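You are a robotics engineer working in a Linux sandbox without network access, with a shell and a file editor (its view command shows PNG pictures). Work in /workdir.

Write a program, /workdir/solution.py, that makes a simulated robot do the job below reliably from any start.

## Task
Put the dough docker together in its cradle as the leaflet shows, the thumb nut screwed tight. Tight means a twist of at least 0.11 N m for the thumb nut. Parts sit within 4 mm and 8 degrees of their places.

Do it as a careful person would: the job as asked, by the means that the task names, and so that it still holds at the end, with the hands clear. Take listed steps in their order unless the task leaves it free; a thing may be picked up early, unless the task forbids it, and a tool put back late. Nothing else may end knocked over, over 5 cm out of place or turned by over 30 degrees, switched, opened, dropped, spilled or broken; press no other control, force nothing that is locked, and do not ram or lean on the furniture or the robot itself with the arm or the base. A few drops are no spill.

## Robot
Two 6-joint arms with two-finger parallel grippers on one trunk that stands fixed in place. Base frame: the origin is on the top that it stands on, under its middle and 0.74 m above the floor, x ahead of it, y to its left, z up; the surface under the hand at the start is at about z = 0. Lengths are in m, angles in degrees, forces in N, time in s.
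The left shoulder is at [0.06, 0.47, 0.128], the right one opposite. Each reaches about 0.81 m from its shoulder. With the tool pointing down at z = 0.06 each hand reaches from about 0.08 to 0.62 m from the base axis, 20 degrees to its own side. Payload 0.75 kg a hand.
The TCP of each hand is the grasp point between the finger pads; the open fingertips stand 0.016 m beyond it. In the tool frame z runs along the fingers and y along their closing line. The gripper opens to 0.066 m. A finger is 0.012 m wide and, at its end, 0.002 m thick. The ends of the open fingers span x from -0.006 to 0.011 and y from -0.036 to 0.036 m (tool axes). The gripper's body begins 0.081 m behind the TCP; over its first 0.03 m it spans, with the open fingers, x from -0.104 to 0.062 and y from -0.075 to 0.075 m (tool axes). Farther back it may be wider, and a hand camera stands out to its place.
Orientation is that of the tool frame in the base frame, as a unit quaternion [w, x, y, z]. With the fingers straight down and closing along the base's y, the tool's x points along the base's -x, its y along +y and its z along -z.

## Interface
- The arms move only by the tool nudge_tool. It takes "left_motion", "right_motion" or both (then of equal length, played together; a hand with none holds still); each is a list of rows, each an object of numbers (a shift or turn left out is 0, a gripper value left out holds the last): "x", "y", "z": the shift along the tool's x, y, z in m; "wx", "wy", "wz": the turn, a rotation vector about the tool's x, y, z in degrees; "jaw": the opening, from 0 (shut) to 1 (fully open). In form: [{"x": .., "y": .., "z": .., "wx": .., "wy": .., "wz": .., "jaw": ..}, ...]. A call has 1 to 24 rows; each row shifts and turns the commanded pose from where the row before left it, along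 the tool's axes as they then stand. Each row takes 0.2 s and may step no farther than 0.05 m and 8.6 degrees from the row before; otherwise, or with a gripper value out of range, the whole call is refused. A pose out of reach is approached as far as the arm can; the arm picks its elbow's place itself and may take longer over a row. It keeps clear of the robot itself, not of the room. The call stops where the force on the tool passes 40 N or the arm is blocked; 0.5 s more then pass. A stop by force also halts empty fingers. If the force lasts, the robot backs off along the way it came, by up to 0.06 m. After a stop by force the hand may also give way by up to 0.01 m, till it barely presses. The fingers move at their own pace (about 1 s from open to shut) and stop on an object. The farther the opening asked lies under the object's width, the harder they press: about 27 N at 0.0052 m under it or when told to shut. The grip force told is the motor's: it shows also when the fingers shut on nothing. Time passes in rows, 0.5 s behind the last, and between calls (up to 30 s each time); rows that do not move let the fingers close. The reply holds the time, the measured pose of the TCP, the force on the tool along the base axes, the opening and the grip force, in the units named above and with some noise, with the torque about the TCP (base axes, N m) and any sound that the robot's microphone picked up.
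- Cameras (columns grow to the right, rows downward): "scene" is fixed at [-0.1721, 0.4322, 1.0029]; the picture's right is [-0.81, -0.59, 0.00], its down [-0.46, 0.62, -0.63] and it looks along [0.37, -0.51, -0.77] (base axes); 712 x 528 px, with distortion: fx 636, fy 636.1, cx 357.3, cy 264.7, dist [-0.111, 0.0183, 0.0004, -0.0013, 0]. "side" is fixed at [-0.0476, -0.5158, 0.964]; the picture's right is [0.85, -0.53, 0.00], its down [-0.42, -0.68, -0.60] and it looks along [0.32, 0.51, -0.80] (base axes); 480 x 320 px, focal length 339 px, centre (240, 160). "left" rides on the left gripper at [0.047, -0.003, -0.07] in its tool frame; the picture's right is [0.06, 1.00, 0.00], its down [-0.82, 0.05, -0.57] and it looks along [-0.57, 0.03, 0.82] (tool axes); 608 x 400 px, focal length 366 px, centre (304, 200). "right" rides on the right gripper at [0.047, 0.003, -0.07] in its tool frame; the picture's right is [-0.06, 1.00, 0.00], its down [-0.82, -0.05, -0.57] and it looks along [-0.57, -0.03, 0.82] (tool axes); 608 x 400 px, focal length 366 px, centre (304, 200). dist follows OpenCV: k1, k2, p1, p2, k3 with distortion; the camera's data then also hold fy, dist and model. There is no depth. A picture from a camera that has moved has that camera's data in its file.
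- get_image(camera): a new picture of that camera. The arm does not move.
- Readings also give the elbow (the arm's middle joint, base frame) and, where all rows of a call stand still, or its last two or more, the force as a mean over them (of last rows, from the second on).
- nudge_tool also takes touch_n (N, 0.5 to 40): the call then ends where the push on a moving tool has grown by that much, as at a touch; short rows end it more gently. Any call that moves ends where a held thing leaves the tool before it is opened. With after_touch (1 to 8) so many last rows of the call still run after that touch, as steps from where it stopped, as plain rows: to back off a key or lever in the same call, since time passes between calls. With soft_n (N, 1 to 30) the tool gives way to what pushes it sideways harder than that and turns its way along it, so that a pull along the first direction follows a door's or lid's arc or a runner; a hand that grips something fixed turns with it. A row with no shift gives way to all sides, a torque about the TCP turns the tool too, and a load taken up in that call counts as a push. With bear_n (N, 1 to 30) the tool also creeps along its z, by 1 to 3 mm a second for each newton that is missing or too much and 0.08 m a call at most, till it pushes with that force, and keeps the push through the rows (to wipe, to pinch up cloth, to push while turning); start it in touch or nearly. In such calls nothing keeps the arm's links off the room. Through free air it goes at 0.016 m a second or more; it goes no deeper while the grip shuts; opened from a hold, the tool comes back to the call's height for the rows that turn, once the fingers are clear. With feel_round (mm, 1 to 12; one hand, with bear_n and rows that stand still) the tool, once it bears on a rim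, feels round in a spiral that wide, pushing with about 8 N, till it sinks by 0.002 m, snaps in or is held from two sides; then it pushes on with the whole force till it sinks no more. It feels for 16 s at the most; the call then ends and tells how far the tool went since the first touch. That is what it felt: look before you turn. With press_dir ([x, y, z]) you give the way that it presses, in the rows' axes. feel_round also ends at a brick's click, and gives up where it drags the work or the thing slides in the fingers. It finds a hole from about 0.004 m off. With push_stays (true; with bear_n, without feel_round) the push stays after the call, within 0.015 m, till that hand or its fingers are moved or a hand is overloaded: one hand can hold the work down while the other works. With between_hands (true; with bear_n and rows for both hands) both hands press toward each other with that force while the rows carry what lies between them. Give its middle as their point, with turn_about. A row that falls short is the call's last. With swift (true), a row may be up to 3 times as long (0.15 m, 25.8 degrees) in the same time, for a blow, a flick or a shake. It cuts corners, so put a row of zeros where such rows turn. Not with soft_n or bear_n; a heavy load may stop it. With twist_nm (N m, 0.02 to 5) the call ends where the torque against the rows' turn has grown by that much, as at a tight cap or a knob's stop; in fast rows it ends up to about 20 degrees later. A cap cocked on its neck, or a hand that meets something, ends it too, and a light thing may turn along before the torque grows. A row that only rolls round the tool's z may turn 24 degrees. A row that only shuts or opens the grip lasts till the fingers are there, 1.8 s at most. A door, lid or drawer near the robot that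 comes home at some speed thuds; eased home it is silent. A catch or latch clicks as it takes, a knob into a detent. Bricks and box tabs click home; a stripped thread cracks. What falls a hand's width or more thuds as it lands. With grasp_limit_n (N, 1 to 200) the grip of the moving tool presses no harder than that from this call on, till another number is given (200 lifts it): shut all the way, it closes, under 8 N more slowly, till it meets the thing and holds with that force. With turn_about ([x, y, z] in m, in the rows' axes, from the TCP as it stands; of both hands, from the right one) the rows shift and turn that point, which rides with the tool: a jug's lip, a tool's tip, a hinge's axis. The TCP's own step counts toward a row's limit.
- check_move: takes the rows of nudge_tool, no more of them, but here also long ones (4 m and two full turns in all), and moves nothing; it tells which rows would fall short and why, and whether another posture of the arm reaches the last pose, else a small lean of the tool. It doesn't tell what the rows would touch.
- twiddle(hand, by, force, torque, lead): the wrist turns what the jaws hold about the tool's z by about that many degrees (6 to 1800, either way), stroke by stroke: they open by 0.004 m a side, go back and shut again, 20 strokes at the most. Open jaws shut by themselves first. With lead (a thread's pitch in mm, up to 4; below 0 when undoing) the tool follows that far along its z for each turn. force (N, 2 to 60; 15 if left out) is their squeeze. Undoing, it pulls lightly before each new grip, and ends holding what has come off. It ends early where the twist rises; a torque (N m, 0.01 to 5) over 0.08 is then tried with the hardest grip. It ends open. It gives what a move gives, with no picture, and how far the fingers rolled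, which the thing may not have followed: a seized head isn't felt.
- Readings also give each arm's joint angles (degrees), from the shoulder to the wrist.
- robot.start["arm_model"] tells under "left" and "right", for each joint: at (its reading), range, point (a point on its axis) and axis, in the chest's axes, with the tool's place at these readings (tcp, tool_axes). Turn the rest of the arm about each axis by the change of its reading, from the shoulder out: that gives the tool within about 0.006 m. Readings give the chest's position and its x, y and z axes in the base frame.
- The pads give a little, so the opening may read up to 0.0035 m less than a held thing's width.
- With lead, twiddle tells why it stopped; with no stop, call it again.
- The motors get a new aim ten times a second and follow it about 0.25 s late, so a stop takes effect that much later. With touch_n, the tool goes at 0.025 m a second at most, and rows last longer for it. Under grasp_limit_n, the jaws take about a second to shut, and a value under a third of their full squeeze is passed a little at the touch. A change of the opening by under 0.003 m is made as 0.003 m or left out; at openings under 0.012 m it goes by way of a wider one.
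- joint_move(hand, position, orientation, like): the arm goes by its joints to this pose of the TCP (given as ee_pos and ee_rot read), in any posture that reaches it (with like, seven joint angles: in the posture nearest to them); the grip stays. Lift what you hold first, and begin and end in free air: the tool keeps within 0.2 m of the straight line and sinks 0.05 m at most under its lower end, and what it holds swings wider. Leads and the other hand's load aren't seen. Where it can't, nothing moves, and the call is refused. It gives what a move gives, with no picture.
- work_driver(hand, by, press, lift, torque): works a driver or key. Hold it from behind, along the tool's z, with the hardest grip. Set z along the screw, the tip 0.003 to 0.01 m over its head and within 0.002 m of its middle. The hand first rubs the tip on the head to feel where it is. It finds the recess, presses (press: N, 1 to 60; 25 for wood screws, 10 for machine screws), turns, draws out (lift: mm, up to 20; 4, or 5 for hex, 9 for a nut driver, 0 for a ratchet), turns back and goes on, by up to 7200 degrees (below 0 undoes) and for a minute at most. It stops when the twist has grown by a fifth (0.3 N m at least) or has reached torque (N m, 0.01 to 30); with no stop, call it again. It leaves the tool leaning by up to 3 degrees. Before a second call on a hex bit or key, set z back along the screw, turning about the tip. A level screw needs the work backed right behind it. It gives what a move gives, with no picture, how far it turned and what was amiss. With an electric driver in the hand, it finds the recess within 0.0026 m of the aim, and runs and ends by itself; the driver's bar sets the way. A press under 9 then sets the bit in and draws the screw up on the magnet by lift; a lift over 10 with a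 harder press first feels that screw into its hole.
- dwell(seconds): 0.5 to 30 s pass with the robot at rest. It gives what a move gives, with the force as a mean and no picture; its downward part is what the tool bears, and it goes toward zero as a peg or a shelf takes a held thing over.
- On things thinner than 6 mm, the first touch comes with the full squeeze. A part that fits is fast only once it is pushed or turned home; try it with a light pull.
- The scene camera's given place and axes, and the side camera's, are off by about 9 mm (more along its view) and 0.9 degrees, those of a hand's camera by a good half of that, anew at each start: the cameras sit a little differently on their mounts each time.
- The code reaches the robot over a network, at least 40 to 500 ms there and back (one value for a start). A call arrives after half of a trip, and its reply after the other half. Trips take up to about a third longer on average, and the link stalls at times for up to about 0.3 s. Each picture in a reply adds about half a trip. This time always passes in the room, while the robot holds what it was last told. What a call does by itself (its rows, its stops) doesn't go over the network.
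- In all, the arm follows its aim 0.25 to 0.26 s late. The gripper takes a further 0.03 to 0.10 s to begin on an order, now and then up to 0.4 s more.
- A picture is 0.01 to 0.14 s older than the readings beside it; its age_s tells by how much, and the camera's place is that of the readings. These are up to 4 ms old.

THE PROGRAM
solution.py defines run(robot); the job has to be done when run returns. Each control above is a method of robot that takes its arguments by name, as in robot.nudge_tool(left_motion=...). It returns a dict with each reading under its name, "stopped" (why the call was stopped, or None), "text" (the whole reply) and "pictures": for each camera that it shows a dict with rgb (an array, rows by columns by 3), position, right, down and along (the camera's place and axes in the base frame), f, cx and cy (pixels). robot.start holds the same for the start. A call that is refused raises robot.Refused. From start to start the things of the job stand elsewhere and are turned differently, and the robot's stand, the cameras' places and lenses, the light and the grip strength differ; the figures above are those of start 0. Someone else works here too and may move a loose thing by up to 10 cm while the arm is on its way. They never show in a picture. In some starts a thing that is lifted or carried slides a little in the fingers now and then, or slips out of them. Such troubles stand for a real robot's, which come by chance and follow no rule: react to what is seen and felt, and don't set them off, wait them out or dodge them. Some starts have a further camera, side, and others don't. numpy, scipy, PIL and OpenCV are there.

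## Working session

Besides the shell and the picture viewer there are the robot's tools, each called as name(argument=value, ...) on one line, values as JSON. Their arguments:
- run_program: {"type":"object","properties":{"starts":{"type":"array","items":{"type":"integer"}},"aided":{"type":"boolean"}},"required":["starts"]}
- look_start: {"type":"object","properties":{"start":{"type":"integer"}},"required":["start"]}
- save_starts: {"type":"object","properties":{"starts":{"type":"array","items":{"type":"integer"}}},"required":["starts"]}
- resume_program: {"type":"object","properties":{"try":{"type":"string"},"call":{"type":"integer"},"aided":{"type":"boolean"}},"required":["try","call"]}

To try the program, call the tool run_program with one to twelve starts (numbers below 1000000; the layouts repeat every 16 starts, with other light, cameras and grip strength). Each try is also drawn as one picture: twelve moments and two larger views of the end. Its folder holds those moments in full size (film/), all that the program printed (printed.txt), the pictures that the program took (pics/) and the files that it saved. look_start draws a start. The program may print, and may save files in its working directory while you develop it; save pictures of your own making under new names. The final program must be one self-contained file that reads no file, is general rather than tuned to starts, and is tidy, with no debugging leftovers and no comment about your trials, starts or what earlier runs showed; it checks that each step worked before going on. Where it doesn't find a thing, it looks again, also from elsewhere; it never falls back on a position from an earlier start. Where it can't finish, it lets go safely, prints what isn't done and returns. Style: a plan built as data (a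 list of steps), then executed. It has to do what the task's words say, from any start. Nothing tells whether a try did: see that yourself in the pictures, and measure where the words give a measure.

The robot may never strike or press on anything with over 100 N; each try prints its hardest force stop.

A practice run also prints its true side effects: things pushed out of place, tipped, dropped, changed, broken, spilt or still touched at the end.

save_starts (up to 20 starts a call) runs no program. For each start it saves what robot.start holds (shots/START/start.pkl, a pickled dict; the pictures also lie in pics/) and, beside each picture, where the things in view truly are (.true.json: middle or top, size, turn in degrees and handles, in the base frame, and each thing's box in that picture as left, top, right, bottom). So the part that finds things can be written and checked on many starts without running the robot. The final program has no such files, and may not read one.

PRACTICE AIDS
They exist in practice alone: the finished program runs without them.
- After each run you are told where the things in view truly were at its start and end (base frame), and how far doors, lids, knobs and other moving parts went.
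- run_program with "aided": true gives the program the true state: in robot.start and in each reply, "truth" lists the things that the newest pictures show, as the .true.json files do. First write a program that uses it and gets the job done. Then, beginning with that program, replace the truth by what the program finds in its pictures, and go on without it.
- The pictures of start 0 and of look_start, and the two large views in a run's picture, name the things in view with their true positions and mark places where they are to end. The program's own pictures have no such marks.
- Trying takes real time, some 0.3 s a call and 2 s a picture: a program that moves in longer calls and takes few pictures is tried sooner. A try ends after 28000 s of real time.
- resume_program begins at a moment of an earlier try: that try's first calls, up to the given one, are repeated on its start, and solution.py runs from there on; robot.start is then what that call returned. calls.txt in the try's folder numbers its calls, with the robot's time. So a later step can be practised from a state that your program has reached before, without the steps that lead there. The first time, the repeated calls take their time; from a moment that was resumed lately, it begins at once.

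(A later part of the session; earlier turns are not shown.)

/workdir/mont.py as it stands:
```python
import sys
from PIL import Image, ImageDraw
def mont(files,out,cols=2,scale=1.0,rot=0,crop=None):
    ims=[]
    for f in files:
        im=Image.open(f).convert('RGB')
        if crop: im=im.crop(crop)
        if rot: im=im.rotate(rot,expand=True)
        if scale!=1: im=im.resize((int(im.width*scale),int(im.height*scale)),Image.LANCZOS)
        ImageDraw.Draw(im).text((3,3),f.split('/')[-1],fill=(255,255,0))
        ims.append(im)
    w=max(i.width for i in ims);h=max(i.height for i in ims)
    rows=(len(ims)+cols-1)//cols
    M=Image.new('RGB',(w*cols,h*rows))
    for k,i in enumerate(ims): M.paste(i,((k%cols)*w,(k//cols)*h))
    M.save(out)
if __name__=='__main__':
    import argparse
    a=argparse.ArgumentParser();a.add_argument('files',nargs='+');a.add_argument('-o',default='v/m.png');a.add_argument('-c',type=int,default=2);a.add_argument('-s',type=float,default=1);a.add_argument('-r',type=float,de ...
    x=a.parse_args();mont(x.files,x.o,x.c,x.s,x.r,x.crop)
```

run_program(starts=[1,3,4,11,13,7], aided=true)

```text
start 1: the program ran to its end; ended at 150 s after 123 calls; force stops 0; side effects: none; picture: runs/004_start1/film.png
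truly, at the start (base frame, m): end bush middle [0.212, 0.028, 0.019], turned 64.0 degrees; pin wheel middle [0.232, 0.219, 0.019], turned -107.0 degrees; wheel spacer middle [0.254, 0.12, 0.019], turned 39.0 degrees; pin wheel middle [0.355, 0.165, 0.019], turned -69.0 degrees; wheel spacer middle [0.463, -0.34, 0.005], turned -79.0 degrees; pin wheel middle [0.448, 0.153, 0.019], turned 46.0 degrees; wheel spacer middle [0.309, 0.239, 0.019], turned 123.0 degrees; pin wheel middle [0.23, -0.324, 0.018], turned 6.0 degrees; wheel spacer middle [0.485, -0.09, 0.019], turned 22.0 degrees; pin wheel middle [0.355, -0.245, 0.019], turned -27.0 degrees; wheel spacer middle [0.361, 0.034, 0.019], turned 96.0 degrees; pin wheel middle [0.478, -0.231, 0.019], turned -85.0 degrees; end bush middle [0.455, -0.169, 0.019], turned -153.0 degrees; thumb nut middle [0.377, -0.143, 0.023], turned 118.0 degrees; docker frame middle [0.381, -0.04, 0.095], turned -90.0 degrees; docker board middle [0.355, -0.04, 0.054], turned -90.0 degrees
truly, at the end (base frame, m): end bush middle [0.212, 0.028, 0.019], turned 64.0 degrees; pin wheel middle [0.232, 0.219, 0.019], turned -107.0 degrees; wheel spacer middle [0.254, 0.12, 0.019], turned 39.0 degrees; pin wheel middle [0.355, 0.165, 0.019], turned -69.0 degrees; wheel spacer middle [0.463, -0.34, 0.005], turned -79.0 degrees; pin wheel middle [0.448, 0.153, 0.019], turned 46.0 degrees; wheel spacer middle [0.309, 0.239, 0.019], turned 123.0 degrees; pin wheel middle [0.23, -0.324, 0.018], turned 6.0 degrees; wheel spacer middle [0.485, -0.09, 0.019], turned 22.0 degrees; pin wheel middle [0.303, -0.24, 0.019], turned -28.0 degrees; wheel spacer middle [0.361, 0.034, 0.019], turned 97.0 degrees; pin wheel middle [0.478, -0.231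, 0.019], turned -85.0 degrees; end bush middle [0.455, -0.169, 0.019], turned -153.0 degrees; thumb nut middle [0.377, -0.143, 0.023], turned 118.0 degrees; napkin middle [0.361, -0.508, 0.02], its own corners [[0.351, -0.415, 0.0], [0.222, -0.522, 0.023], [0.447, -0.651, 0.0], [0.469, -0.529, 0.005]], 40% lying open
0.0 q [42.4, -5.6, 0.0, 99.2, 0.2, 87.5, 42.4]
 t 86.4 p [0.197  0.3044 0.2448] err mm [-3.   4.4 -5.2] rot [0.9 0.5 0.6] F [-1.1, 0.2, -0.7] w 0.0659 0.0 q [50.5, -20.0, 0.0, 108.0, 0.0, 103.1, 0.5]
 t 88.2 p [0.1507 0.1238 0.2412] err mm [ 0.7  3.8 -8.8] rot [ 1.1  0.2 -0.3] F [-2.1, 1.4, -1.6] w 0.0659 0.2 q [71.4, 5.1, 0.0, 81.9, 7.2, 101.2, 46.5]
 t 90.7 p [0.3    0.2468 0.2412] err mm [ 0.  -3.2 -8.8] rot [1.  1.4 0.4] F [1.8, -2.0, 0.8] w 0.0659 0.1 q [45.5, 0.8, 0.0, 87.3, -4.3, 102.4, -27.4]
 t 94.5 p [0.3003 0.1541 0.2326] err mm [ 0.3  4.1 -7.4] rot [ 1.2  1.  -0.2] F [-1.4, 2.0, -2.2] w 0.0659 0.1 q [52.7, 8.5, 0.0, 78.4, 0.1, 94.7, 79.4]
 t 99.4 p [0.3975 0.2505 0.232 ] err mm [-2.5  0.5 -8. ] rot [0.6 1.1 0.2] F [-1.7, 1.6, -1.6] w 0.0659 0.0 q [33.0, 9.4, 0.0, 77.2, 0.1, 94.7, -79.8]
 t 105.9 p [0.2206 0.0534 0.2323] err mm [ 0.6  3.4 -7.7] rot [ 1.3  0.7 -0.2] F [-1.3, 3.6, -2.5] w 0.0659 0.0 q [68.8, 19.0, 0.0, 63.4, 0.2, 99.0, 129.4]
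 t 110.5 p [0.2999 0.0775 0.2262] err mm [ -0.1  -2.5 -13.8] rot [1.4 1.1 0.2] F [-0.2, -2.5, 0.8] w 0.0659 0.1 q [58.5, 10.8, 0.0, 77.5, 0.1, 78.6, 0.4]
 t 113.3 p [0.2305 0.219  0.109 ] err mm [-1.5  0.   0. ] rot [0.  0.3 0. ] F [0.7, -0.2, 1.3] w 0.0659 0.0 q [55.7, -5.4, 0.0, 119.7, 0.1, 65.9, -6.7]
 t 118.8 p [0.2539 0.1204 0.1069] err mm [-0.1  0.4 -2.1] rot [ 0.4  0.2 -0.2] F [0.5, -0.2, 1.6] w 0.0659 0.0 q [61.0, 11.8, 0.0, 98.3, 0.0, 70.4, 7.0]
 t 124.2 p [0.3525 0.1643 0.1055] err mm [-2.5 -0.7 -3.5] rot [ 0.1  0.4 -0.6] F [0.6, 0.1, 0.5] w 0.0659 0.0 q [46.2, 16.0, 0.0, 92.4, 0.2, 72.1, 11.9]
 t 130.8 p [0.4429 0.1521 0.0987] err mm [ -5.1  -0.9 -10.3] rot [0.8 1.1 0. ] F [2.2, -1.6, 0.6] w 0.0659 0.1 q [39.7, 31.5, 0.0, 68.9, 0.1, 81.0, -49.5]
 t 137.3 p [0.3091 0.2393 0.1081] err mm [ 0.1  0.3 -0.9] rot [ 0.1  0.4 -0.2] F [1.0, -0.6, 0.3] w 0.0659 0.0 q [42.7, 1.2, 0.0, 112.2, 0.2, 67.1, 9.0]
 t 143.1 p [0.3008 0.2482 0.2122] err mm [ 0.8 -1.8 -7.8] rot [ 0.8  1.1 -0.5] F [1.6, -2.8, 1.4] w 0.0402 0.0 q [42.5, -5.1, 0.0, 98.9, 0.2, 87.5, 42.0]
 t 144.4 p [0.3008 0.2479 0.2118] err mm [ 0.8 -2.1 -8.2] rot [ 0.7  1.1 -0.5] F [2.2, -1.0, 1.0] w 0.0199 0.0 q [42.5, -5.1, 0.0, 99.0, 0.3, 87.4, 42.1]
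 t 145.7 p [0.3006 0.248  0.2117] err mm [ 0.6 -2.  -8.3] rot [ 0.7  1.1 -0.5] F [1.3, -1.6, 0.3] w 0.0 22.7 q [42.5, -5.1, 0.0, 99.1, 0.3, 87.4, 42.1]
 t 147.6 p [0.3004 0.248  0.2117] err mm [ 0.4 -2.  -8.3] rot [ 0.7  1.1 -0.5] F [0.7, -1.5, 0.7] w 0.0659 0.1 q [42.5, -5.1, 0.0, 99.1, 0.3, 87.4, 42.1]

start 3: the program ran to its end; ended at 122 s after 99 calls; force stops 0; side effects: none; picture: runs/004_start3/film.png
truly, at the start (base frame, m): end bush middle [0.141, -0.152, 0.005], turned 64.0 degrees; pin wheel middle [0.195, 0.102, 0.019], turned -39.0 degrees; wheel spacer middle [0.153, -0.071, 0.01], turned 89.0 degrees; pin wheel middle [0.305, 0.065, 0.019], turned -69.0 degrees; wheel spacer middle [0.281, -0.08, 0.019], turned 106.0 degrees; pin wheel middle [0.375, -0.041, 0.019], turned 126.0 degrees; wheel spacer middle [0.266, -0.214, 0.019], turned 172.0 degrees; pin wheel middle [0.203, -0.327, 0.019], turned 176.0 degrees; wheel spacer middle [0.478, -0.046, 0.005], turned 21.0 degrees; pin wheel middle [0.3, -0.324, 0.019], turned 151.0 degrees; wheel spacer middle [0.449, -0.339, 0.019], turned -48.0 degrees; pin wheel middle [0.389, -0.268, 0.019], turned 87.0 degrees; end bush middle [0.374, -0.184, 0.019], turned -49.0 degrees; thumb nut middle [0.465, -0.192, 0.014], turned 90.0 degrees; docker frame middle [0.331, -0.14, 0.095], turned -90.0 degrees; napkin middle [0.311, -0.608, 0.02], its own corners [[0.301, -0.515, 0.0], [0.172, -0.622, 0.023], [0.397, -0.751, 0.0], [0.419, -0.629, 0.005]], 40% lying open
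truly, at the end (base frame, m): end bush middle [0.141, -0.152, 0.005], turned 64.0 degrees; pin wheel middle [0.195, 0.102, 0.019], turned -39.0 degrees; wheel spacer middle [0.153, -0.071, 0.01], turned 89.0 degrees; pin wheel middle [0.305, 0.065, 0.019], turned -69.0 degrees; wheel spacer middle [0.281, -0.08, 0.019], turned 106.0 degrees; pin wheel middle [0.375, -0.041, 0.019], turned 126.0 degrees; wheel spacer middle [0.266, -0.214, 0.019], turned 172.0 degrees; pin wheel middle [0.203, -0.327, 0.019], turned 176.0 degrees; wheel spacer middle [0.478, -0.046, 0.005], turned 21.0 degrees; pin wheel middle [0.3, -0.324, 0.019], turned 151.0 degrees; wheel spacer middle [0.449, -0.339, 0.019], turned -48.0 degrees; pin wheel middle [0.389, -0.268, 0.019], turned 87.0 degrees; end bush middle [0.374, -0.184, 0.019], turned -49.0 degrees; thumb nut middle [0.465, -0.192, 0.014], turned 90.0 degrees; napkin middle [0.311, -0.608, 0.02], its own corners [[0.301, -0.515, 0.0], [0.172, -0.622, 0.023], [0.397, -0.751, 0.0], [0.419, -0.629, 0.005]], 40% lying open; docker frame middle [0.331, -0.14, 0.095], turned -90.0 degrees
[42.5, -5.7, 0.0, 99.7, 0.2, 87.1, 42.5]
 t 68.7 p [ 0.2989 -0.25    0.2115] err mm [-1.1  0.  -8.5] rot [-0.5  0.8 -0.1] F [1.9, 0.9, 0.3] w 0.0202 0.2 q [42.5, -5.8, 0.0, 99.8, 0.2, 87.0, 42.5]
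 t 69.9 p [ 0.2983 -0.2504  0.2116] err mm [-1.7 -0.4 -8.4] rot [-0.7  1.  -0.1] F [1.9, 0.1, 1.4] w 0.0 17.6 q [42.5, -5.8, 0.0, 99.8, 0.2, 87.2, 42.5]
 t 71.7 p [ 0.2985 -0.2501  0.2115] err mm [-1.5 -0.1 -8.5] rot [-0.5  0.8 -0.1] F [1.6, 2.1, 1.4] w 0.0659 0.1 q [42.5, -5.8, 0.0, 99.9, 0.2, 86.9, 42.5]
 t 75.9 p [0.2003 0.3038 0.2465] err mm [ 0.3  3.8 -3.5] rot [0.7 0.4 0.9] F [-1.5, 1.4, -0.4] w 0.0659 0.0 q [50.0, -19.6, 0.0, 107.3, -0.2, 103.2, 0.2]
 t 77.7 p [0.1504 0.1235 0.2431] err mm [ 0.4  3.5 -6.9] rot [ 1.   0.1 -0.1] F [-0.6, 1.3, -0.6] w 0.0659 0.0 q [71.5, 5.1, 0.0, 81.5, 7.1, 101.4, 46.7]
 t 79.9 p [0.2997 0.2473 0.2421] err mm [-0.3 -2.7 -7.9] rot [1.  1.2 0.6] F [1.2, -0.8, 0.9] w 0.0659 0.1 q [45.6, 0.8, 0.0, 87.2, -4.5, 102.6, -27.1]
 t 83.7 p [0.2997 0.1534 0.2316] err mm [-0.3  3.4 -8.4] rot [ 1.1  0.7 -0.2] F [-1.2, 1.4, -1.6] w 0.0659 0.0 q [52.9, 8.3, 0.0, 78.8, 0.0, 94.2, 79.6]
 t 88.5 p [0.3971 0.2512 0.232 ] err mm [-2.9  1.2 -8. ] rot [0.7 1.  0.5] F [-2.5, 1.4, -0.8] w 0.0659 0.1 q [33.0, 9.2, 0.0, 77.6, -0.1, 94.5, -79.5]
 t 94.9 p [0.2213 0.0521 0.2303] err mm [ 1.3  2.1 -9.7] rot [ 1.4  0.7 -0.3] F [-1.1, 2.0, -1.1] w 0.0659 0.1 q [68.8, 19.4, 0.0, 63.2, 0.2, 98.9, 129.3]
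 t 99.3 p [0.2998 0.0777 0.2256] err mm [ -0.2  -2.3 -14.4] rot [1.7 0.8 0.4] F [1.5, -2.8, 1.1] w 0.0659 0.2 q [58.7, 10.9, 0.0, 77.5, -0.4, 78.7, 0.6]
 t 102.5 p [0.1954 0.1036 0.1082] err mm [ 0.4  1.6 -0.8] rot [0.4 0.2 0.6] F [-0.1, -0.6, 0.3] w 0.0659 0.0 q [69.7, 10.1, 0.0, 100.4, 0.1, 70.1, -23.5]
 t 107.8 p [0.3038 0.0632 0.1072] err mm [-1.2 -1.8 -1.8] rot [ 0.6  0.3 -0. ] F [0.4, -0.2, 0.4] w 0.0659 0.1 q [59.0, 25.7, 0.0, 77.0, 0.0, 78.0, -28.3]
 t 115.2 p [0.2996 0.2479 0.2125] err mm [-0.4 -2.1 -7.5] rot [ 0.8  0.9 -0.5] F [1.2, -1.8, 1.0] w 0.04 0.1 q [42.8, -5.3, 0.0, 99.2, 0.0, 87.3, 42.4]
 t 116.5 p [0.2994 0.2478 0.2125] err mm [-0.6 -2.2 -7.5] rot [ 0.7  0.9 -0.5] F [2.0, -2.8, 0.0] w 0.0202 0.1 q [42.8, -5.3, 0.0, 99.2, 0.1, 87.3, 42.4]
 t 117.7 p [0.2993 0.2478 0.2125] err mm [-0.7 -2.2 -7.5] rot [ 0.7  0.9 -0.5] F [0.2, -1.2, -0.1] w 0.0 17.8 q [42.8, -5.4, 0.0, 99.2, 0.1, 87.3, 42.4]
 t 119.5 p [0.2989 0.2487 0.2123] err mm [-1.1 -1.3 -7.7] rot [ 0.9  1.  -0.2] F [1.8, -0.9, -0.3] w 0.0659 0.0 q [42.8, -5.4, 0.0, 99.2, 0.0, 87.6, 42.5]

start 4: the program ran to its end; ended at 156 s after 111 calls; force stops 0; side effects: none; picture: runs/004_start4/film.png
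truly, at the start (base frame, m): end bush middle [0.22, -0.158, 0.019], turned 119.0 degrees; pin wheel middle [0.219, 0.158, 0.019], turned 17.0 degrees; wheel spacer middle [0.176, -0.037, 0.005], turned -176.0 degrees; pin wheel middle [0.355, 0.165, 0.019], turned -69.0 degrees; wheel spacer middle [0.434, -0.329, 0.011], turned -23.0 degrees; pin wheel middle [0.465, 0.122, 0.019], turned -56.0 degrees; wheel spacer middle [0.316, 0.008, 0.019], turned 136.0 degrees; pin wheel middle [0.344, -0.345, 0.009], turned 155.0 degrees; wheel spacer middle [0.458, -0.104, 0.019], turned -76.0 degrees; pin wheel middle [0.355, -0.245, 0.019], turned -27.0 degrees; wheel spacer middle [0.407, -0.146, 0.019], turned 11.0 degrees; pin wheel middle [0.451, -0.209, 0.019], turned -177.0 degrees; end bush middle [0.481, 0.047, 0.019], turned 75.0 degrees; thumb nut middle [0.379, -0.099, 0.023], turned -139.0 degrees; docker frame middle [0.381, -0.04, 0.095], turned -90.0 degrees; docker board middle [0.355, -0.04, 0.054], turned -90.0 degrees
truly, at the end (base frame, m): end bush middle [0.246, -0.227, 0.019], turned 117.0 degrees; pin wheel middle [0.219, 0.158, 0.019], turned 17.0 degrees; wheel spacer middle [0.176, -0.037, 0.005], turned -176.0 degrees; pin wheel middle [0.355, 0.165, 0.019], turned -69.0 degrees; wheel spacer middle [0.434, -0.329, 0.011], turned -23.0 degrees; pin wheel middle [0.465, 0.122, 0.019], turned -56.0 degrees; wheel spacer middle [0.316, 0.008, 0.019], turned 136.0 degrees; pin wheel middle [0.344, -0.345, 0.009], turned 155.0 degrees; wheel spacer middle [0.458, -0.104, 0.019], turned -76.0 degrees; pin wheel middle [0.355, -0.245, 0.019], turned -27.0 degrees; wheel spacer middle [0.407, -0.146, 0.019], turned 11.0 degrees; pin wheel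 middle [0.451, -0.209, 0.019], turned -177.0 degrees; end bush middle [0.481, 0.047, 0.019], turned 75.0 degrees; thumb nut middle [0.379, -0.099, 0.023], turned -139.0 degrees; napkin middle [0.361, -0.508, 0.02], its own corners [[0.351, -0.414, 0.0], [0.222, -0.522, 0.023], [0.448, -0.651, 0.0], [0.469, -0.529, 0.005]], 40% lying open
199 0.0 q [42.1, -5.4, 0.0, 99.5, 0.2, 87.3, 42.0]
 t 90.5 p [ 0.3008 -0.2512  0.2116] err mm [ 0.8 -1.2 -8.4] rot [-0.8  1.  -0.1] F [2.8, 0.2, 0.3] w 0.0 26.1 q [42.2, -5.5, 0.0, 99.5, 0.1, 87.3, 42.2]
 t 92.7 p [ 0.3001 -0.2518  0.2116] err mm [ 0.1 -1.8 -8.4] rot [-0.9  1.1 -0.1] F [0.6, -0.3, -0.6] w 0.0659 0.1 q [42.2, -5.5, 0.0, 99.6, 0.1, 87.5, 42.2]
 t 97.6 p [0.1989 0.3038 0.2446] err mm [-1.1  3.8 -5.4] rot [0.9 0.7 0.5] F [-0.7, 1.3, -0.2] w 0.0659 0.0 q [50.1, -19.6, 0.0, 107.7, 0.1, 103.1, 0.0]
 t 99.9 p [0.1504 0.1233 0.2425] err mm [ 0.4  3.3 -7.5] rot [ 1.3  0.3 -0.3] F [-0.1, 2.5, -1.1] w 0.0659 0.0 q [71.5, 5.3, 0.0, 81.4, 7.1, 101.7, 46.6]
 t 102.5 p [0.3004 0.2473 0.2412] err mm [ 0.4 -2.7 -8.8] rot [0.8 1.2 0.4] F [1.3, -2.5, 1.5] w 0.0659 0.1 q [45.4, 0.8, 0.0, 87.4, -4.3, 102.2, -27.4]
 t 106.7 p [0.2995 0.1524 0.2323] err mm [-0.5  2.4 -7.7] rot [ 1.1  1.  -0.3] F [-1.1, 1.3, -1.5] w 0.0659 0.1 q [52.9, 8.5, 0.0, 78.5, 0.2, 94.5, 79.5]
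 t 112.0 p [0.3969 0.2496 0.2329] err mm [-3.1 -0.4 -7.1] rot [0.9 1.  0.3] F [-1.9, 1.4, -0.5] w 0.0659 0.0 q [33.2, 9.4, 0.0, 77.1, -0.2, 94.8, -79.4]
 t 119.0 p [0.2207 0.0519 0.2315] err mm [ 0.7  1.9 -8.5] rot [ 1.2  0.6 -0.2] F [-0.4, 1.8, -1.1] w 0.0659 0.1 q [68.9, 19.3, 0.0, 63.1, 0.2, 99.0, 129.5]
 t 123.8 p [0.2996 0.0775 0.2264] err mm [ -0.4  -2.5 -13.6] rot [1.5 1.1 0.2] F [1.3, -2.3, 0.6] w 0.0659 0.0 q [58.6, 10.7, 0.0, 77.5, 0.1, 78.6, 0.4]
 t 127.9 p [0.2201 0.1598 0.1085] err mm [ 1.1  1.8 -0.5] rot [ 0.3  0.2 -0.1] F [0.3, 0.5, 0.9] w 0.0659 0.1 q [62.6, 2.8, 0.0, 110.1, 0.1, 67.4, 49.4]
 t 134.3 p [0.3527 0.1647 0.1057] err mm [-2.3 -0.3 -3.3] rot [0.6 0.4 0.1] F [-0.4, -0.3, 1.4] w 0.0659 0.2 q [46.3, 16.2, 0.0, 92.1, -0.1, 72.5, 14.0]
 t 141.5 p [0.4633 0.1226 0.1041] err mm [-1.7  0.6 -4.9] rot [ 0.5  0.5 -0.3] F [-0.5, -0.9, 0.9] w 0.0659 0.2 q [40.8, 39.2, 0.0, 54.5, 0.0, 87.1, 40.6]
 t 148.1 p [0.3008 0.25   0.2124] err mm [ 0.8  0.  -7.6] rot [0.7 0.9 0.2] F [2.5, -1.5, 0.9] w 0.0399 0.0 q [42.3, -5.4, 0.0, 99.3, 0.1, 87.3, 42.5]
 t 149.9 p [0.2998 0.2507 0.2122] err mm [-0.2  0.7 -7.8] rot [0.9 1.1 0.2] F [1.2, -0.3, 0.3] w 0.0199 0.1 q [42.3, -5.5, 0.0, 99.4, 0.1, 87.6, 42.5]
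 t 151.7 p [0.2994 0.2503 0.2123] err mm [-0.6  0.3 -7.7] rot [0.7 1.1 0.2] F [1.3, -0.7, 0.9] w 0.0 26.3 q [42.3, -5.5, 0.0, 99.4, 0.3, 87.6, 42.4]
 t 153.9 p [0.3001 0.2502 0.2123] err mm [ 0.1  0.2 -7.7] rot [0.7 1.  0.2] F [1.0, -0.7, 0.1] w 0.0659 0.0 q [42.3, -5.5, 0.0, 99.4, 0.2, 87.3, 42.5]

start 11: the program ran to its end; ended at 141 s after 123 calls; force stops 0; side effects: none; picture: runs/004_start11/film.png
truly, at the start (base frame, m): end bush middle [0.165, 0.012, 0.005], turned -91.0 degrees; pin wheel middle [0.224, 0.191, 0.019], turned 109.0 degrees; wheel spacer middle [0.19, 0.123, 0.005], turned -146.0 degrees; pin wheel middle [0.472, 0.117, 0.019], turned -163.0 degrees; wheel spacer middle [0.334, 0.106, 0.019], turned 101.0 degrees; pin wheel middle [0.494, 0.196, 0.019], turned -88.0 degrees; wheel spacer middle [0.289, 0.223, 0.019], turned -176.0 degrees; pin wheel middle [0.254, -0.251, 0.019], turned 162.0 degrees; wheel spacer middle [0.436, -0.036, 0.019], turned 55.0 degrees; pin wheel middle [0.374, -0.195, 0.019], turned -132.0 degrees; wheel spacer middle [0.352, 0.055, 0.019], turned 101.0 degrees; pin wheel middle [0.478, -0.176, 0.019], turned -20.0 degrees; end bush middle [0.494, -0.052, 0.019], turned 143.0 degrees; thumb nut middle [0.364, 0.168, 0.023], turned -106.0 degrees; docker frame middle [0.381, 0.01, 0.095], turned -90.0 degrees; docker board middle [0.355, 0.01, 0.054], turned -90.0 degrees
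truly, at the end (base frame, m): end bush middle [0.165, 0.012, 0.005], turned -91.0 degrees; pin wheel middle [0.224, 0.191, 0.019], turned 109.0 degrees; wheel spacer middle [0.19, 0.123, 0.005], turned -146.0 degrees; pin wheel middle [0.472, 0.117, 0.019], turned -163.0 degrees; wheel spacer middle [0.334, 0.106, 0.019], turned 101.0 degrees; pin wheel middle [0.494, 0.196, 0.019], turned -88.0 degrees; wheel spacer middle [0.289, 0.223, 0.019], turned -176.0 degrees; pin wheel middle [0.254, -0.251, 0.019], turned 162.0 degrees; wheel spacer middle [0.436, -0.036, 0.019], turned 55.0 degrees; pin wheel middle [0.374, -0.195, 0.019], turned -132.0 degrees; wheel spacer middle [0.352, 0.055, 0.019], turned 101.0 degrees; pin wheel middle [0.478, -0.176, 0.019], turned -20.0 degrees; end bush middle [0.494, -0.052, 0.019], turned 143.0 degrees; thumb nut middle [0.364, 0.168, 0.023], turned -106.0 degrees; napkin middle [0.361, -0.458, 0.02], its own corners [[0.351, -0.364, 0.0], [0.222, -0.472, 0.023], [0.448, -0.601, 0.0], [0.469, -0.479, 0.005]], 40% lying open
2.8, 8.4, 0.0, 78.7, 0.2, 94.5, 79.5]
 t 74.4 p [0.3965 0.2505 0.232 ] err mm [-3.5  0.5 -8. ] rot [0.5 1.  0.2] F [-1.9, 0.3, -1.1] w 0.0661 0.1 q [33.0, 9.2, 0.0, 77.6, 0.1, 94.5, -79.7]
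 t 80.8 p [0.2217 0.0526 0.2314] err mm [ 1.7  2.6 -8.6] rot [ 1.1  0.6 -0.2] F [-0.5, 2.2, -1.5] w 0.0661 0.0 q [68.8, 19.1, 0.0, 63.4, 0.2, 98.7, 129.5]
 t 85.2 p [0.2993 0.077  0.2252] err mm [ -0.7  -3.  -14.8] rot [1.6 1.  0.1] F [2.1, -3.1, 0.7] w 0.0661 0.0 q [58.7, 10.8, 0.0, 77.6, -0.1, 78.5, 0.4]
 t 87.5 p [0.2819 0.0095 0.2152] err mm [  1.4   1.1 -10.4] rot [1.3 0.7 0.6] F [-2.1, 3.9, -0.9] w 0.0661 0.0 q [64.2, 35.5, 0.0, 39.5, 0.2, 105.4, 0.1]
 t 90.8 p [0.2817 0.0097 0.2072] err mm [  1.7  -1.  -19.8] rot [ 2.   1.2 -0. ] F [-0.4, -1.3, -0.5] w 0.0661 0.2 q [64.2, 35.6, 0.0, 41.0, 0.2, 104.5, 60.1]
 t 95.6 p [0.2822 0.0102 0.2082] err mm [  1.9  -0.9 -17.5] rot [1.9 1.1 0.4] F [-1.3, 2.2, -0.4] w 0.0661 0.1 q [64.3, 35.6, 0.0, 40.8, -0.1, 104.8, -50.3]
 t 100.2 p [0.1665 0.0125 0.0921] err mm [ 1.5  0.5 -2.9] rot [0.6 0.2 0.1] F [0.4, 0.5, 0.1] w 0.0661 0.0 q [76.9, 25.6, 0.0, 80.0, 0.1, 75.2, 48.1]
 t 106.1 p [0.2219 0.1903 0.1085] err mm [-2.1 -0.7 -0.5] rot [0.3 0.2 0.2] F [-0.1, -0.1, 1.0] w 0.0661 0.1 q [59.9, -1.7, 0.0, 115.6, 0.0, 66.6, -11.4]
 t 112.0 p [0.1911 0.1238 0.0928] err mm [ 1.1  0.8 -2.2] rot [0.4 0.2 0.2] F [0.2, 0.1, 1.4] w 0.0661 0.0 q [69.3, 7.6, 0.0, 107.0, 0.0, 65.9, -46.6]
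 t 118.5 p [0.4921 0.1946 0.1054] err mm [-1.9 -1.4 -3.6] rot [ 0.5  0.5 -0.4] F [0.6, 1.0, 1.1] w 0.0661 0.1 q [32.5, 34.0, 0.0, 63.3, -0.1, 83.4, -13.6]
 t 123.9 p [0.2883 0.2246 0.1093] err mm [-0.7  1.6  0.3] rot [0.3 0.4 0.3] F [-0.5, 0.6, 0.3] w 0.0661 0.1 q [47.0, 0.3, 0.0, 112.9, 0.0, 67.2, -29.5]
 t 130.2 p [0.3615 0.167  0.1101] err mm [-2.5 -1.  -2.9] rot [ 0.3  0.3 -0.6] F [1.4, -0.5, 1.4] w 0.0661 0.0 q [45.1, 16.6, 0.0, 90.7, 0.0, 73.3, 32.9]
 t 135.2 p [0.2998 0.2481 0.2127] err mm [-0.2 -1.9 -7.3] rot [ 0.8  0.9 -0.3] F [1.8, -1.3, 0.1] w 0.0399 0.1 q [42.8, -5.3, 0.0, 99.0, 0.0, 87.5, 42.3]
 t 136.4 p [0.2996 0.2484 0.213 ] err mm [-0.4 -1.6 -7. ] rot [ 0.8  0.9 -0.3] F [2.3, -1.0, 1.3] w 0.0201 0.1 q [42.8, -5.4, 0.0, 99.1, 0.0, 87.5, 42.3]
 t 137.5 p [0.2992 0.2488 0.2132] err mm [-0.8 -1.2 -6.8] rot [ 0.9  1.  -0.5] F [-0.1, -0.4, -0.1] w 0.0 26.0 q [42.7, -5.4, 0.0, 99.1, 0.0, 87.7, 42.3]
 t 139.2 p [0.2992 0.2489 0.2132] err mm [-0.8 -1.1 -6.8] rot [ 0.9  1.  -0.5] F [1.1, -0.4, -0.2] w 0.0661 0.1 q [42.7, -5.4, 0.0, 99.1, 0.0, 87.7, 42.3]

start 13: the program ran to its end; ended at 146 s after 111 calls; force stops 0; side effects: none; picture: runs/004_start13/film.png
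truly, at the start (base frame, m): end bush middle [0.218, 0.084, 0.019], turned -97.0 degrees; pin wheel middle [0.225, 0.174, 0.019], turned -137.0 degrees; wheel spacer middle [0.218, -0.135, 0.019], turned -50.0 degrees; pin wheel middle [0.355, 0.165, 0.019], turned -69.0 degrees; wheel spacer middle [0.312, 0.058, 0.019], turned -170.0 degrees; pin wheel middle [0.448, 0.144, 0.019], turned 41.0 degrees; wheel spacer middle [0.286, 0.237, 0.019], turned 5.0 degrees; pin wheel middle [0.199, -0.207, 0.014], turned -148.0 degrees; wheel spacer middle [0.443, -0.08, 0.019], turned 171.0 degrees; pin wheel middle [0.37, -0.214, 0.019], turned 173.0 degrees; wheel spacer middle [0.482, 0.007, 0.019], turned -123.0 degrees; pin wheel middle [0.462, -0.264, 0.019], turned -149.0 degrees; end bush middle [0.365, 0.018, 0.019], turned 78.0 degrees; thumb nut middle [0.397, 0.062, 0.023], turned -175.0 degrees; docker frame middle [0.381, -0.04, 0.095], turned -90.0 degrees; docker board middle [0.355, -0.04, 0.054], turned -90.0 degrees
truly, at the end (base frame, m): end bush middle [0.218, 0.084, 0.019], turned -97.0 degrees; pin wheel middle [0.225, 0.174, 0.019], turned -137.0 degrees; wheel spacer middle [0.218, -0.135, 0.019], turned -50.0 degrees; pin wheel middle [0.355, 0.165, 0.019], turned -69.0 degrees; wheel spacer middle [0.312, 0.058, 0.019], turned -170.0 degrees; pin wheel middle [0.448, 0.144, 0.019], turned 41.0 degrees; wheel spacer middle [0.286, 0.237, 0.019], turned 5.0 degrees; pin wheel middle [0.199, -0.207, 0.014], turned -148.0 degrees; wheel spacer middle [0.443, -0.08, 0.019], turned 171.0 degrees; pin wheel middle [0.37, -0.214, 0.019], turned 173.0 degrees; wheel spacer middle [0.482, 0.007, 0.019], turned -123.0 degrees; pin wheel middle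 [0.462, -0.264, 0.019], turned -149.0 degrees; end bush middle [0.365, 0.018, 0.019], turned 78.0 degrees; thumb nut middle [0.397, 0.062, 0.023], turned -175.0 degrees; napkin middle [0.361, -0.508, 0.02], its own corners [[0.351, -0.414, 0.0], [0.222, -0.522, 0.023], [0.448, -0.651, 0.0], [0.469, -0.529, 0.005]], 40% lying open
.3, 0.0, 99.0, 0.1, 87.6, 42.0]
 t 78.1 p [0.2003 0.3024 0.2445] err mm [ 0.3  2.4 -5.5] rot [1.1 0.6 0.5] F [-0.6, 1.1, -1.2] w 0.0659 0.2 q [50.2, -19.2, 0.0, 107.4, -0.2, 103.0, 0.1]
 t 80.1 p [0.151  0.1205 0.2446] err mm [ 1.   0.5 -5.4] rot [ 1.4  0.3 -0.4] F [-0.9, 1.4, -0.2] w 0.0659 0.1 q [71.5, 5.9, 0.0, 80.1, 7.2, 102.3, 46.6]
 t 82.6 p [0.2977 0.2493 0.2408] err mm [-2.3 -0.7 -9.2] rot [0.9 1.  0.3] F [1.4, -2.9, 0.9] w 0.0659 0.1 q [45.6, 0.0, 0.0, 88.3, -4.6, 101.9, -27.2]
 t 86.6 p [0.2988 0.1528 0.2331] err mm [-1.2  2.8 -6.9] rot [ 0.8  1.  -0. ] F [-1.1, 1.9, -0.6] w 0.0659 0.0 q [52.9, 8.2, 0.0, 78.6, 0.3, 94.4, 79.7]
 t 91.7 p [0.3966 0.2499 0.2326] err mm [-3.4 -0.1 -7.4] rot [0.6 1.1 0.3] F [-0.5, 0.8, -0.2] w 0.0659 0.0 q [33.2, 9.3, 0.0, 77.3, 0.0, 94.7, -79.4]
 t 98.5 p [0.2203 0.0513 0.2318] err mm [ 0.3  1.3 -8.2] rot [ 0.9  0.5 -0.3] F [-0.4, 2.2, -1.6] w 0.0659 0.1 q [68.9, 19.1, 0.0, 63.4, 0.2, 98.5, 129.5]
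 t 103.2 p [0.2987 0.0776 0.226 ] err mm [ -1.3  -2.4 -14. ] rot [1.6 1.1 0.2] F [2.9, -3.0, 0.0] w 0.0659 0.1 q [58.7, 10.7, 0.0, 77.7, -0.1, 78.6, 0.6]
 t 107.2 p [0.2169 0.0867 0.1043] err mm [-1.1  2.7 -4.7] rot [0.4 0.4 0.1] F [1.1, -0.8, 0.9] w 0.0659 0.0 q [67.7, 14.6, 0.0, 94.8, 0.2, 71.2, -30.0]
 t 113.5 p [0.2216 0.1726 0.1061] err mm [-3.4 -1.4 -2.9] rot [ 0.4  0.3 -0.5] F [0.5, -0.3, 0.8] w 0.0659 0.1 q [61.4, 1.2, 0.0, 112.6, 0.1, 66.8, -13.3]
 t 119.5 p [0.3549 0.1648 0.1067] err mm [-0.1 -0.2 -2.3] rot [ 0.5  0.5 -0. ] F [-0.7, -0.8, 0.3] w 0.0659 0.0 q [45.9, 16.3, 0.0, 91.7, 0.1, 72.6, -18.3]
 t 126.2 p [0.4456 0.1425 0.0926] err mm [ -2.4  -1.5 -16.4] rot [ 1.1  1.5 -0.3] F [1.9, -1.8, 0.3] w 0.0659 0.0 q [40.3, 34.0, 0.0, 65.8, 0.1, 82.2, 16.0]
 t 132.8 p [0.285  0.2347 0.107 ] err mm [-1.  -2.3 -2. ] rot [0.2 0.3 0. ] F [0.7, 0.4, 1.3] w 0.0659 0.1 q [46.2, -1.2, 0.0, 115.3, 0.1, 66.3, 43.4]
 t 138.4 p [0.2969 0.2488 0.2092] err mm [ -3.1  -1.2 -10.8] rot [ 1.1  1.5 -0.1] F [-0.2, 0.3, -1.2] w 0.0401 0.1 q [42.9, -5.3, 0.0, 99.8, 0.2, 87.4, 42.7]
 t 140.0 p [0.2973 0.2486 0.2096] err mm [ -2.7  -1.4 -10.4] rot [ 1.1  1.4 -0.1] F [-0.6, 0.9, -1.2] w 0.0199 0.0 q [42.9, -5.3, 0.0, 99.7, 0.2, 87.4, 42.7]
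 t 141.5 p [0.2976 0.2488 0.2109] err mm [-2.4 -1.2 -9.1] rot [ 1.1  1.4 -0.1] F [-0.4, 0.9, -1.6] w 0.0 26.3 q [42.9, -5.3, 0.0, 99.5, 0.1, 87.6, 42.7]
 t 143.5 p [0.2976 0.2483 0.2112] err mm [-2.4 -1.7 -8.8] rot [ 0.9  1.4 -0.1] F [1.6, -0.2, -0.6] w 0.0655 0.1 q [42.9, -5.3, 0.0, 99.4, 0.3, 87.6, 42.7]

start 7: the program ran to its end; ended at 133 s after 105 calls; force stops 0; side effects: none; picture: runs/004_start7/film.png
truly, at the start (base frame, m): end bush middle [0.26, 0.069, 0.019], turned -162.0 degrees; pin wheel middle [0.204, 0.235, 0.016], turned -176.0 degrees; wheel spacer middle [0.232, -0.025, 0.019], turned 52.0 degrees; pin wheel middle [0.355, 0.165, 0.019], turned -69.0 degrees; wheel spacer middle [0.288, 0.023, 0.019], turned -109.0 degrees; pin wheel middle [0.485, 0.189, 0.019], turned -77.0 degrees; wheel spacer middle [0.331, 0.003, 0.019], turned -22.0 degrees; pin wheel middle [0.244, -0.343, 0.01], turned -101.0 degrees; wheel spacer middle [0.403, -0.133, 0.019], turned 4.0 degrees; pin wheel middle [0.355, -0.245, 0.019], turned -27.0 degrees; wheel spacer middle [0.497, -0.094, 0.019], turned -49.0 degrees; pin wheel middle [0.474, -0.208, 0.019], turned -52.0 degrees; end bush middle [0.422, -0.087, 0.019], turned 178.0 degrees; thumb nut middle [0.341, -0.16, 0.023], turned 36.0 degrees; docker frame middle [0.381, -0.04, 0.095], turned -90.0 degrees; docker board middle [0.355, -0.04, 0.054], turned -90.0 degrees
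truly, at the end (base frame, m): end bush middle [0.26, 0.069, 0.019], turned -162.0 degrees; pin wheel middle [0.204, 0.235, 0.016], turned -176.0 degrees; wheel spacer middle [0.232, -0.025, 0.019], turned 52.0 degrees; pin wheel middle [0.355, 0.165, 0.019], turned -69.0 degrees; wheel spacer middle [0.288, 0.023, 0.019], turned -109.0 degrees; pin wheel middle [0.485, 0.189, 0.019], turned -77.0 degrees; wheel spacer middle [0.331, 0.003, 0.019], turned -22.0 degrees; pin wheel middle [0.244, -0.343, 0.01], turned -101.0 degrees; wheel spacer middle [0.403, -0.133, 0.019], turned 4.0 degrees; pin wheel middle [0.355, -0.245, 0.019], turned -27.0 degrees; wheel spacer middle [0.497, -0.094, 0.019], turned -49.0 degrees; pin wheel middle [0.474, -0.208, 0.019], turned -52.0 degrees; end bush middle [0.422, -0.087, 0.019], turned 178.0 degrees; thumb nut middle [0.341, -0.16, 0.023], turned 36.0 degrees; napkin middle [0.361, -0.508, 0.02], its own corners [[0.351, -0.414, 0.0], [0.222, -0.522, 0.023], [0.448, -0.651, 0.0], [0.469, -0.529, 0.005]], 40% lying open
0201 0.2 q [42.6, -5.5, 0.0, 99.6, 0.2, 87.2, 42.4]
 t 74.5 p [ 0.2993 -0.2496  0.211 ] err mm [-0.7  0.4 -9. ] rot [-0.9  0.9 -0.1] F [0.4, -0.4, 0.0] w 0.0 21.3 q [42.6, -5.5, 0.0, 99.6, 0.0, 87.2, 42.6]
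 t 76.4 p [ 0.2993 -0.2495  0.211 ] err mm [-0.7  0.5 -9. ] rot [-0.8  0.9  0. ] F [0.4, 1.1, 0.5] w 0.0661 0.0 q [42.6, -5.5, 0.0, 99.7, 0.1, 87.1, 42.6]
 t 80.9 p [0.1986 0.3043 0.246 ] err mm [-1.4  4.3 -4. ] rot [0.9 0.7 0.7] F [0.3, 0.7, -1.8] w 0.0661 0.2 q [50.1, -19.7, 0.0, 107.6, 0.0, 103.3, 0.2]
 t 82.8 p [0.1508 0.1232 0.2431] err mm [ 0.8  3.2 -6.9] rot [ 1.1  0.2 -0.1] F [-1.2, 1.6, -0.2] w 0.0661 0.0 q [71.4, 5.1, 0.0, 81.4, 7.2, 101.6, 46.6]
 t 85.1 p [0.2999 0.2465 0.2405] err mm [-0.1 -3.5 -9.5] rot [1.  1.2 0.4] F [1.5, -1.4, 1.3] w 0.0661 0.1 q [45.6, 0.8, 0.0, 87.4, -4.5, 102.2, -27.1]
 t 89.1 p [0.2996 0.1528 0.2327] err mm [-0.4  2.8 -7.3] rot [ 0.8  0.9 -0. ] F [-1.3, 2.2, -0.9] w 0.0661 0.0 q [52.8, 8.3, 0.0, 78.6, 0.2, 94.3, 79.7]
 t 94.1 p [0.3975 0.2496 0.2323] err mm [-2.5 -0.4 -7.7] rot [0.7 1.3 0.1] F [-2.5, 0.7, -1.6] w 0.0661 0.1 q [33.1, 9.6, 0.0, 77.0, 0.1, 94.9, -79.7]
 t 100.7 p [0.2211 0.0519 0.2322] err mm [ 1.1  1.9 -7.8] rot [ 1.3  0.5 -0.2] F [-0.7, 2.6, -0.8] w 0.0661 0.1 q [69.0, 19.4, 0.0, 62.8, 0.0, 99.1, 129.6]
 t 105.2 p [0.2999 0.0783 0.2259] err mm [ -0.1  -1.7 -14.1] rot [1.7 0.8 0.1] F [1.4, -2.4, 1.2] w 0.0661 0.0 q [58.6, 10.7, 0.0, 77.6, -0.3, 78.6, 0.3]
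 t 108.3 p [0.2035 0.2369 0.106 ] err mm [-0.5  1.9  0. ] rot [0.2 0.3 0. ] F [0.1, -0.6, 0.3] w 0.0661 0.0 q [58.3, -10.5, 0.0, 125.8, 0.1, 65.1, 4.1]
 t 114.1 p [0.3531 0.1646 0.1062] err mm [-1.9 -0.4 -2.8] rot [ 0.4  0.7 -0.1] F [-0.1, 0.4, 0.2] w 0.0661 0.1 q [46.1, 16.2, 0.0, 91.9, 0.1, 72.7, -3.6]
 t 120.0 p [0.483  0.1891 0.0982] err mm [ -2.    0.1 -10.8] rot [ 0.6  1.3 -0.1] F [1.8, -1.6, -0.3] w 0.0661 0.0 q [33.5, 33.8, 0.0, 65.2, 0.2, 82.5, 12.8]
 t 125.9 p [0.3009 0.2505 0.2103] err mm [ 0.9  0.5 -9.7] rot [0.7 1.  0.2] F [1.5, -1.1, 1.0] w 0.0399 0.0 q [42.3, -5.4, 0.0, 99.7, 0.2, 87.0, 42.4]
 t 127.2 p [0.3005 0.2504 0.2103] err mm [ 0.5  0.4 -9.7] rot [0.7 1.1 0.2] F [1.8, -0.7, -0.2] w 0.0201 0.0 q [42.3, -5.4, 0.0, 99.7, 0.2, 87.0, 42.5]
 t 128.8 p [0.3006 0.251  0.2101] err mm [ 0.6  1.  -9.9] rot [0.8 0.9 0.2] F [1.8, -1.6, 0.4] w 0.0 21.6 q [42.3, -5.5, 0.0, 99.8, 0.1, 87.0, 42.5]
 t 130.7 p [0.2999 0.2507 0.2101] err mm [-0.1  0.7 -9.9] rot [0.8 1.1 0.3] F [1.1, -0.6, 0.1] w 0.0661 0.1 q [42.3, -5.5, 0.0, 99.8, 0.2, 87.1, 42.5]
```

```bash
cd /workdir; ls runs; du -sh runs; df -h .
```

```text
002_start0
003_start0
004_start1
004_start11
004_start13
004_start3
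004_start4
004_start7
353M	runs
Filesystem      Size  Used Avail Use% Mounted on
/dev/vda        252G  1.8G   80G   3% /
```

```bash
cd /workdir; ls runs/004_start13/pics/*.png | wc -l; python3 mont.py $(ls runs/004_start13/pics/*_right.png | head -24) -c 4 -s 0.75
```

```text
47
```

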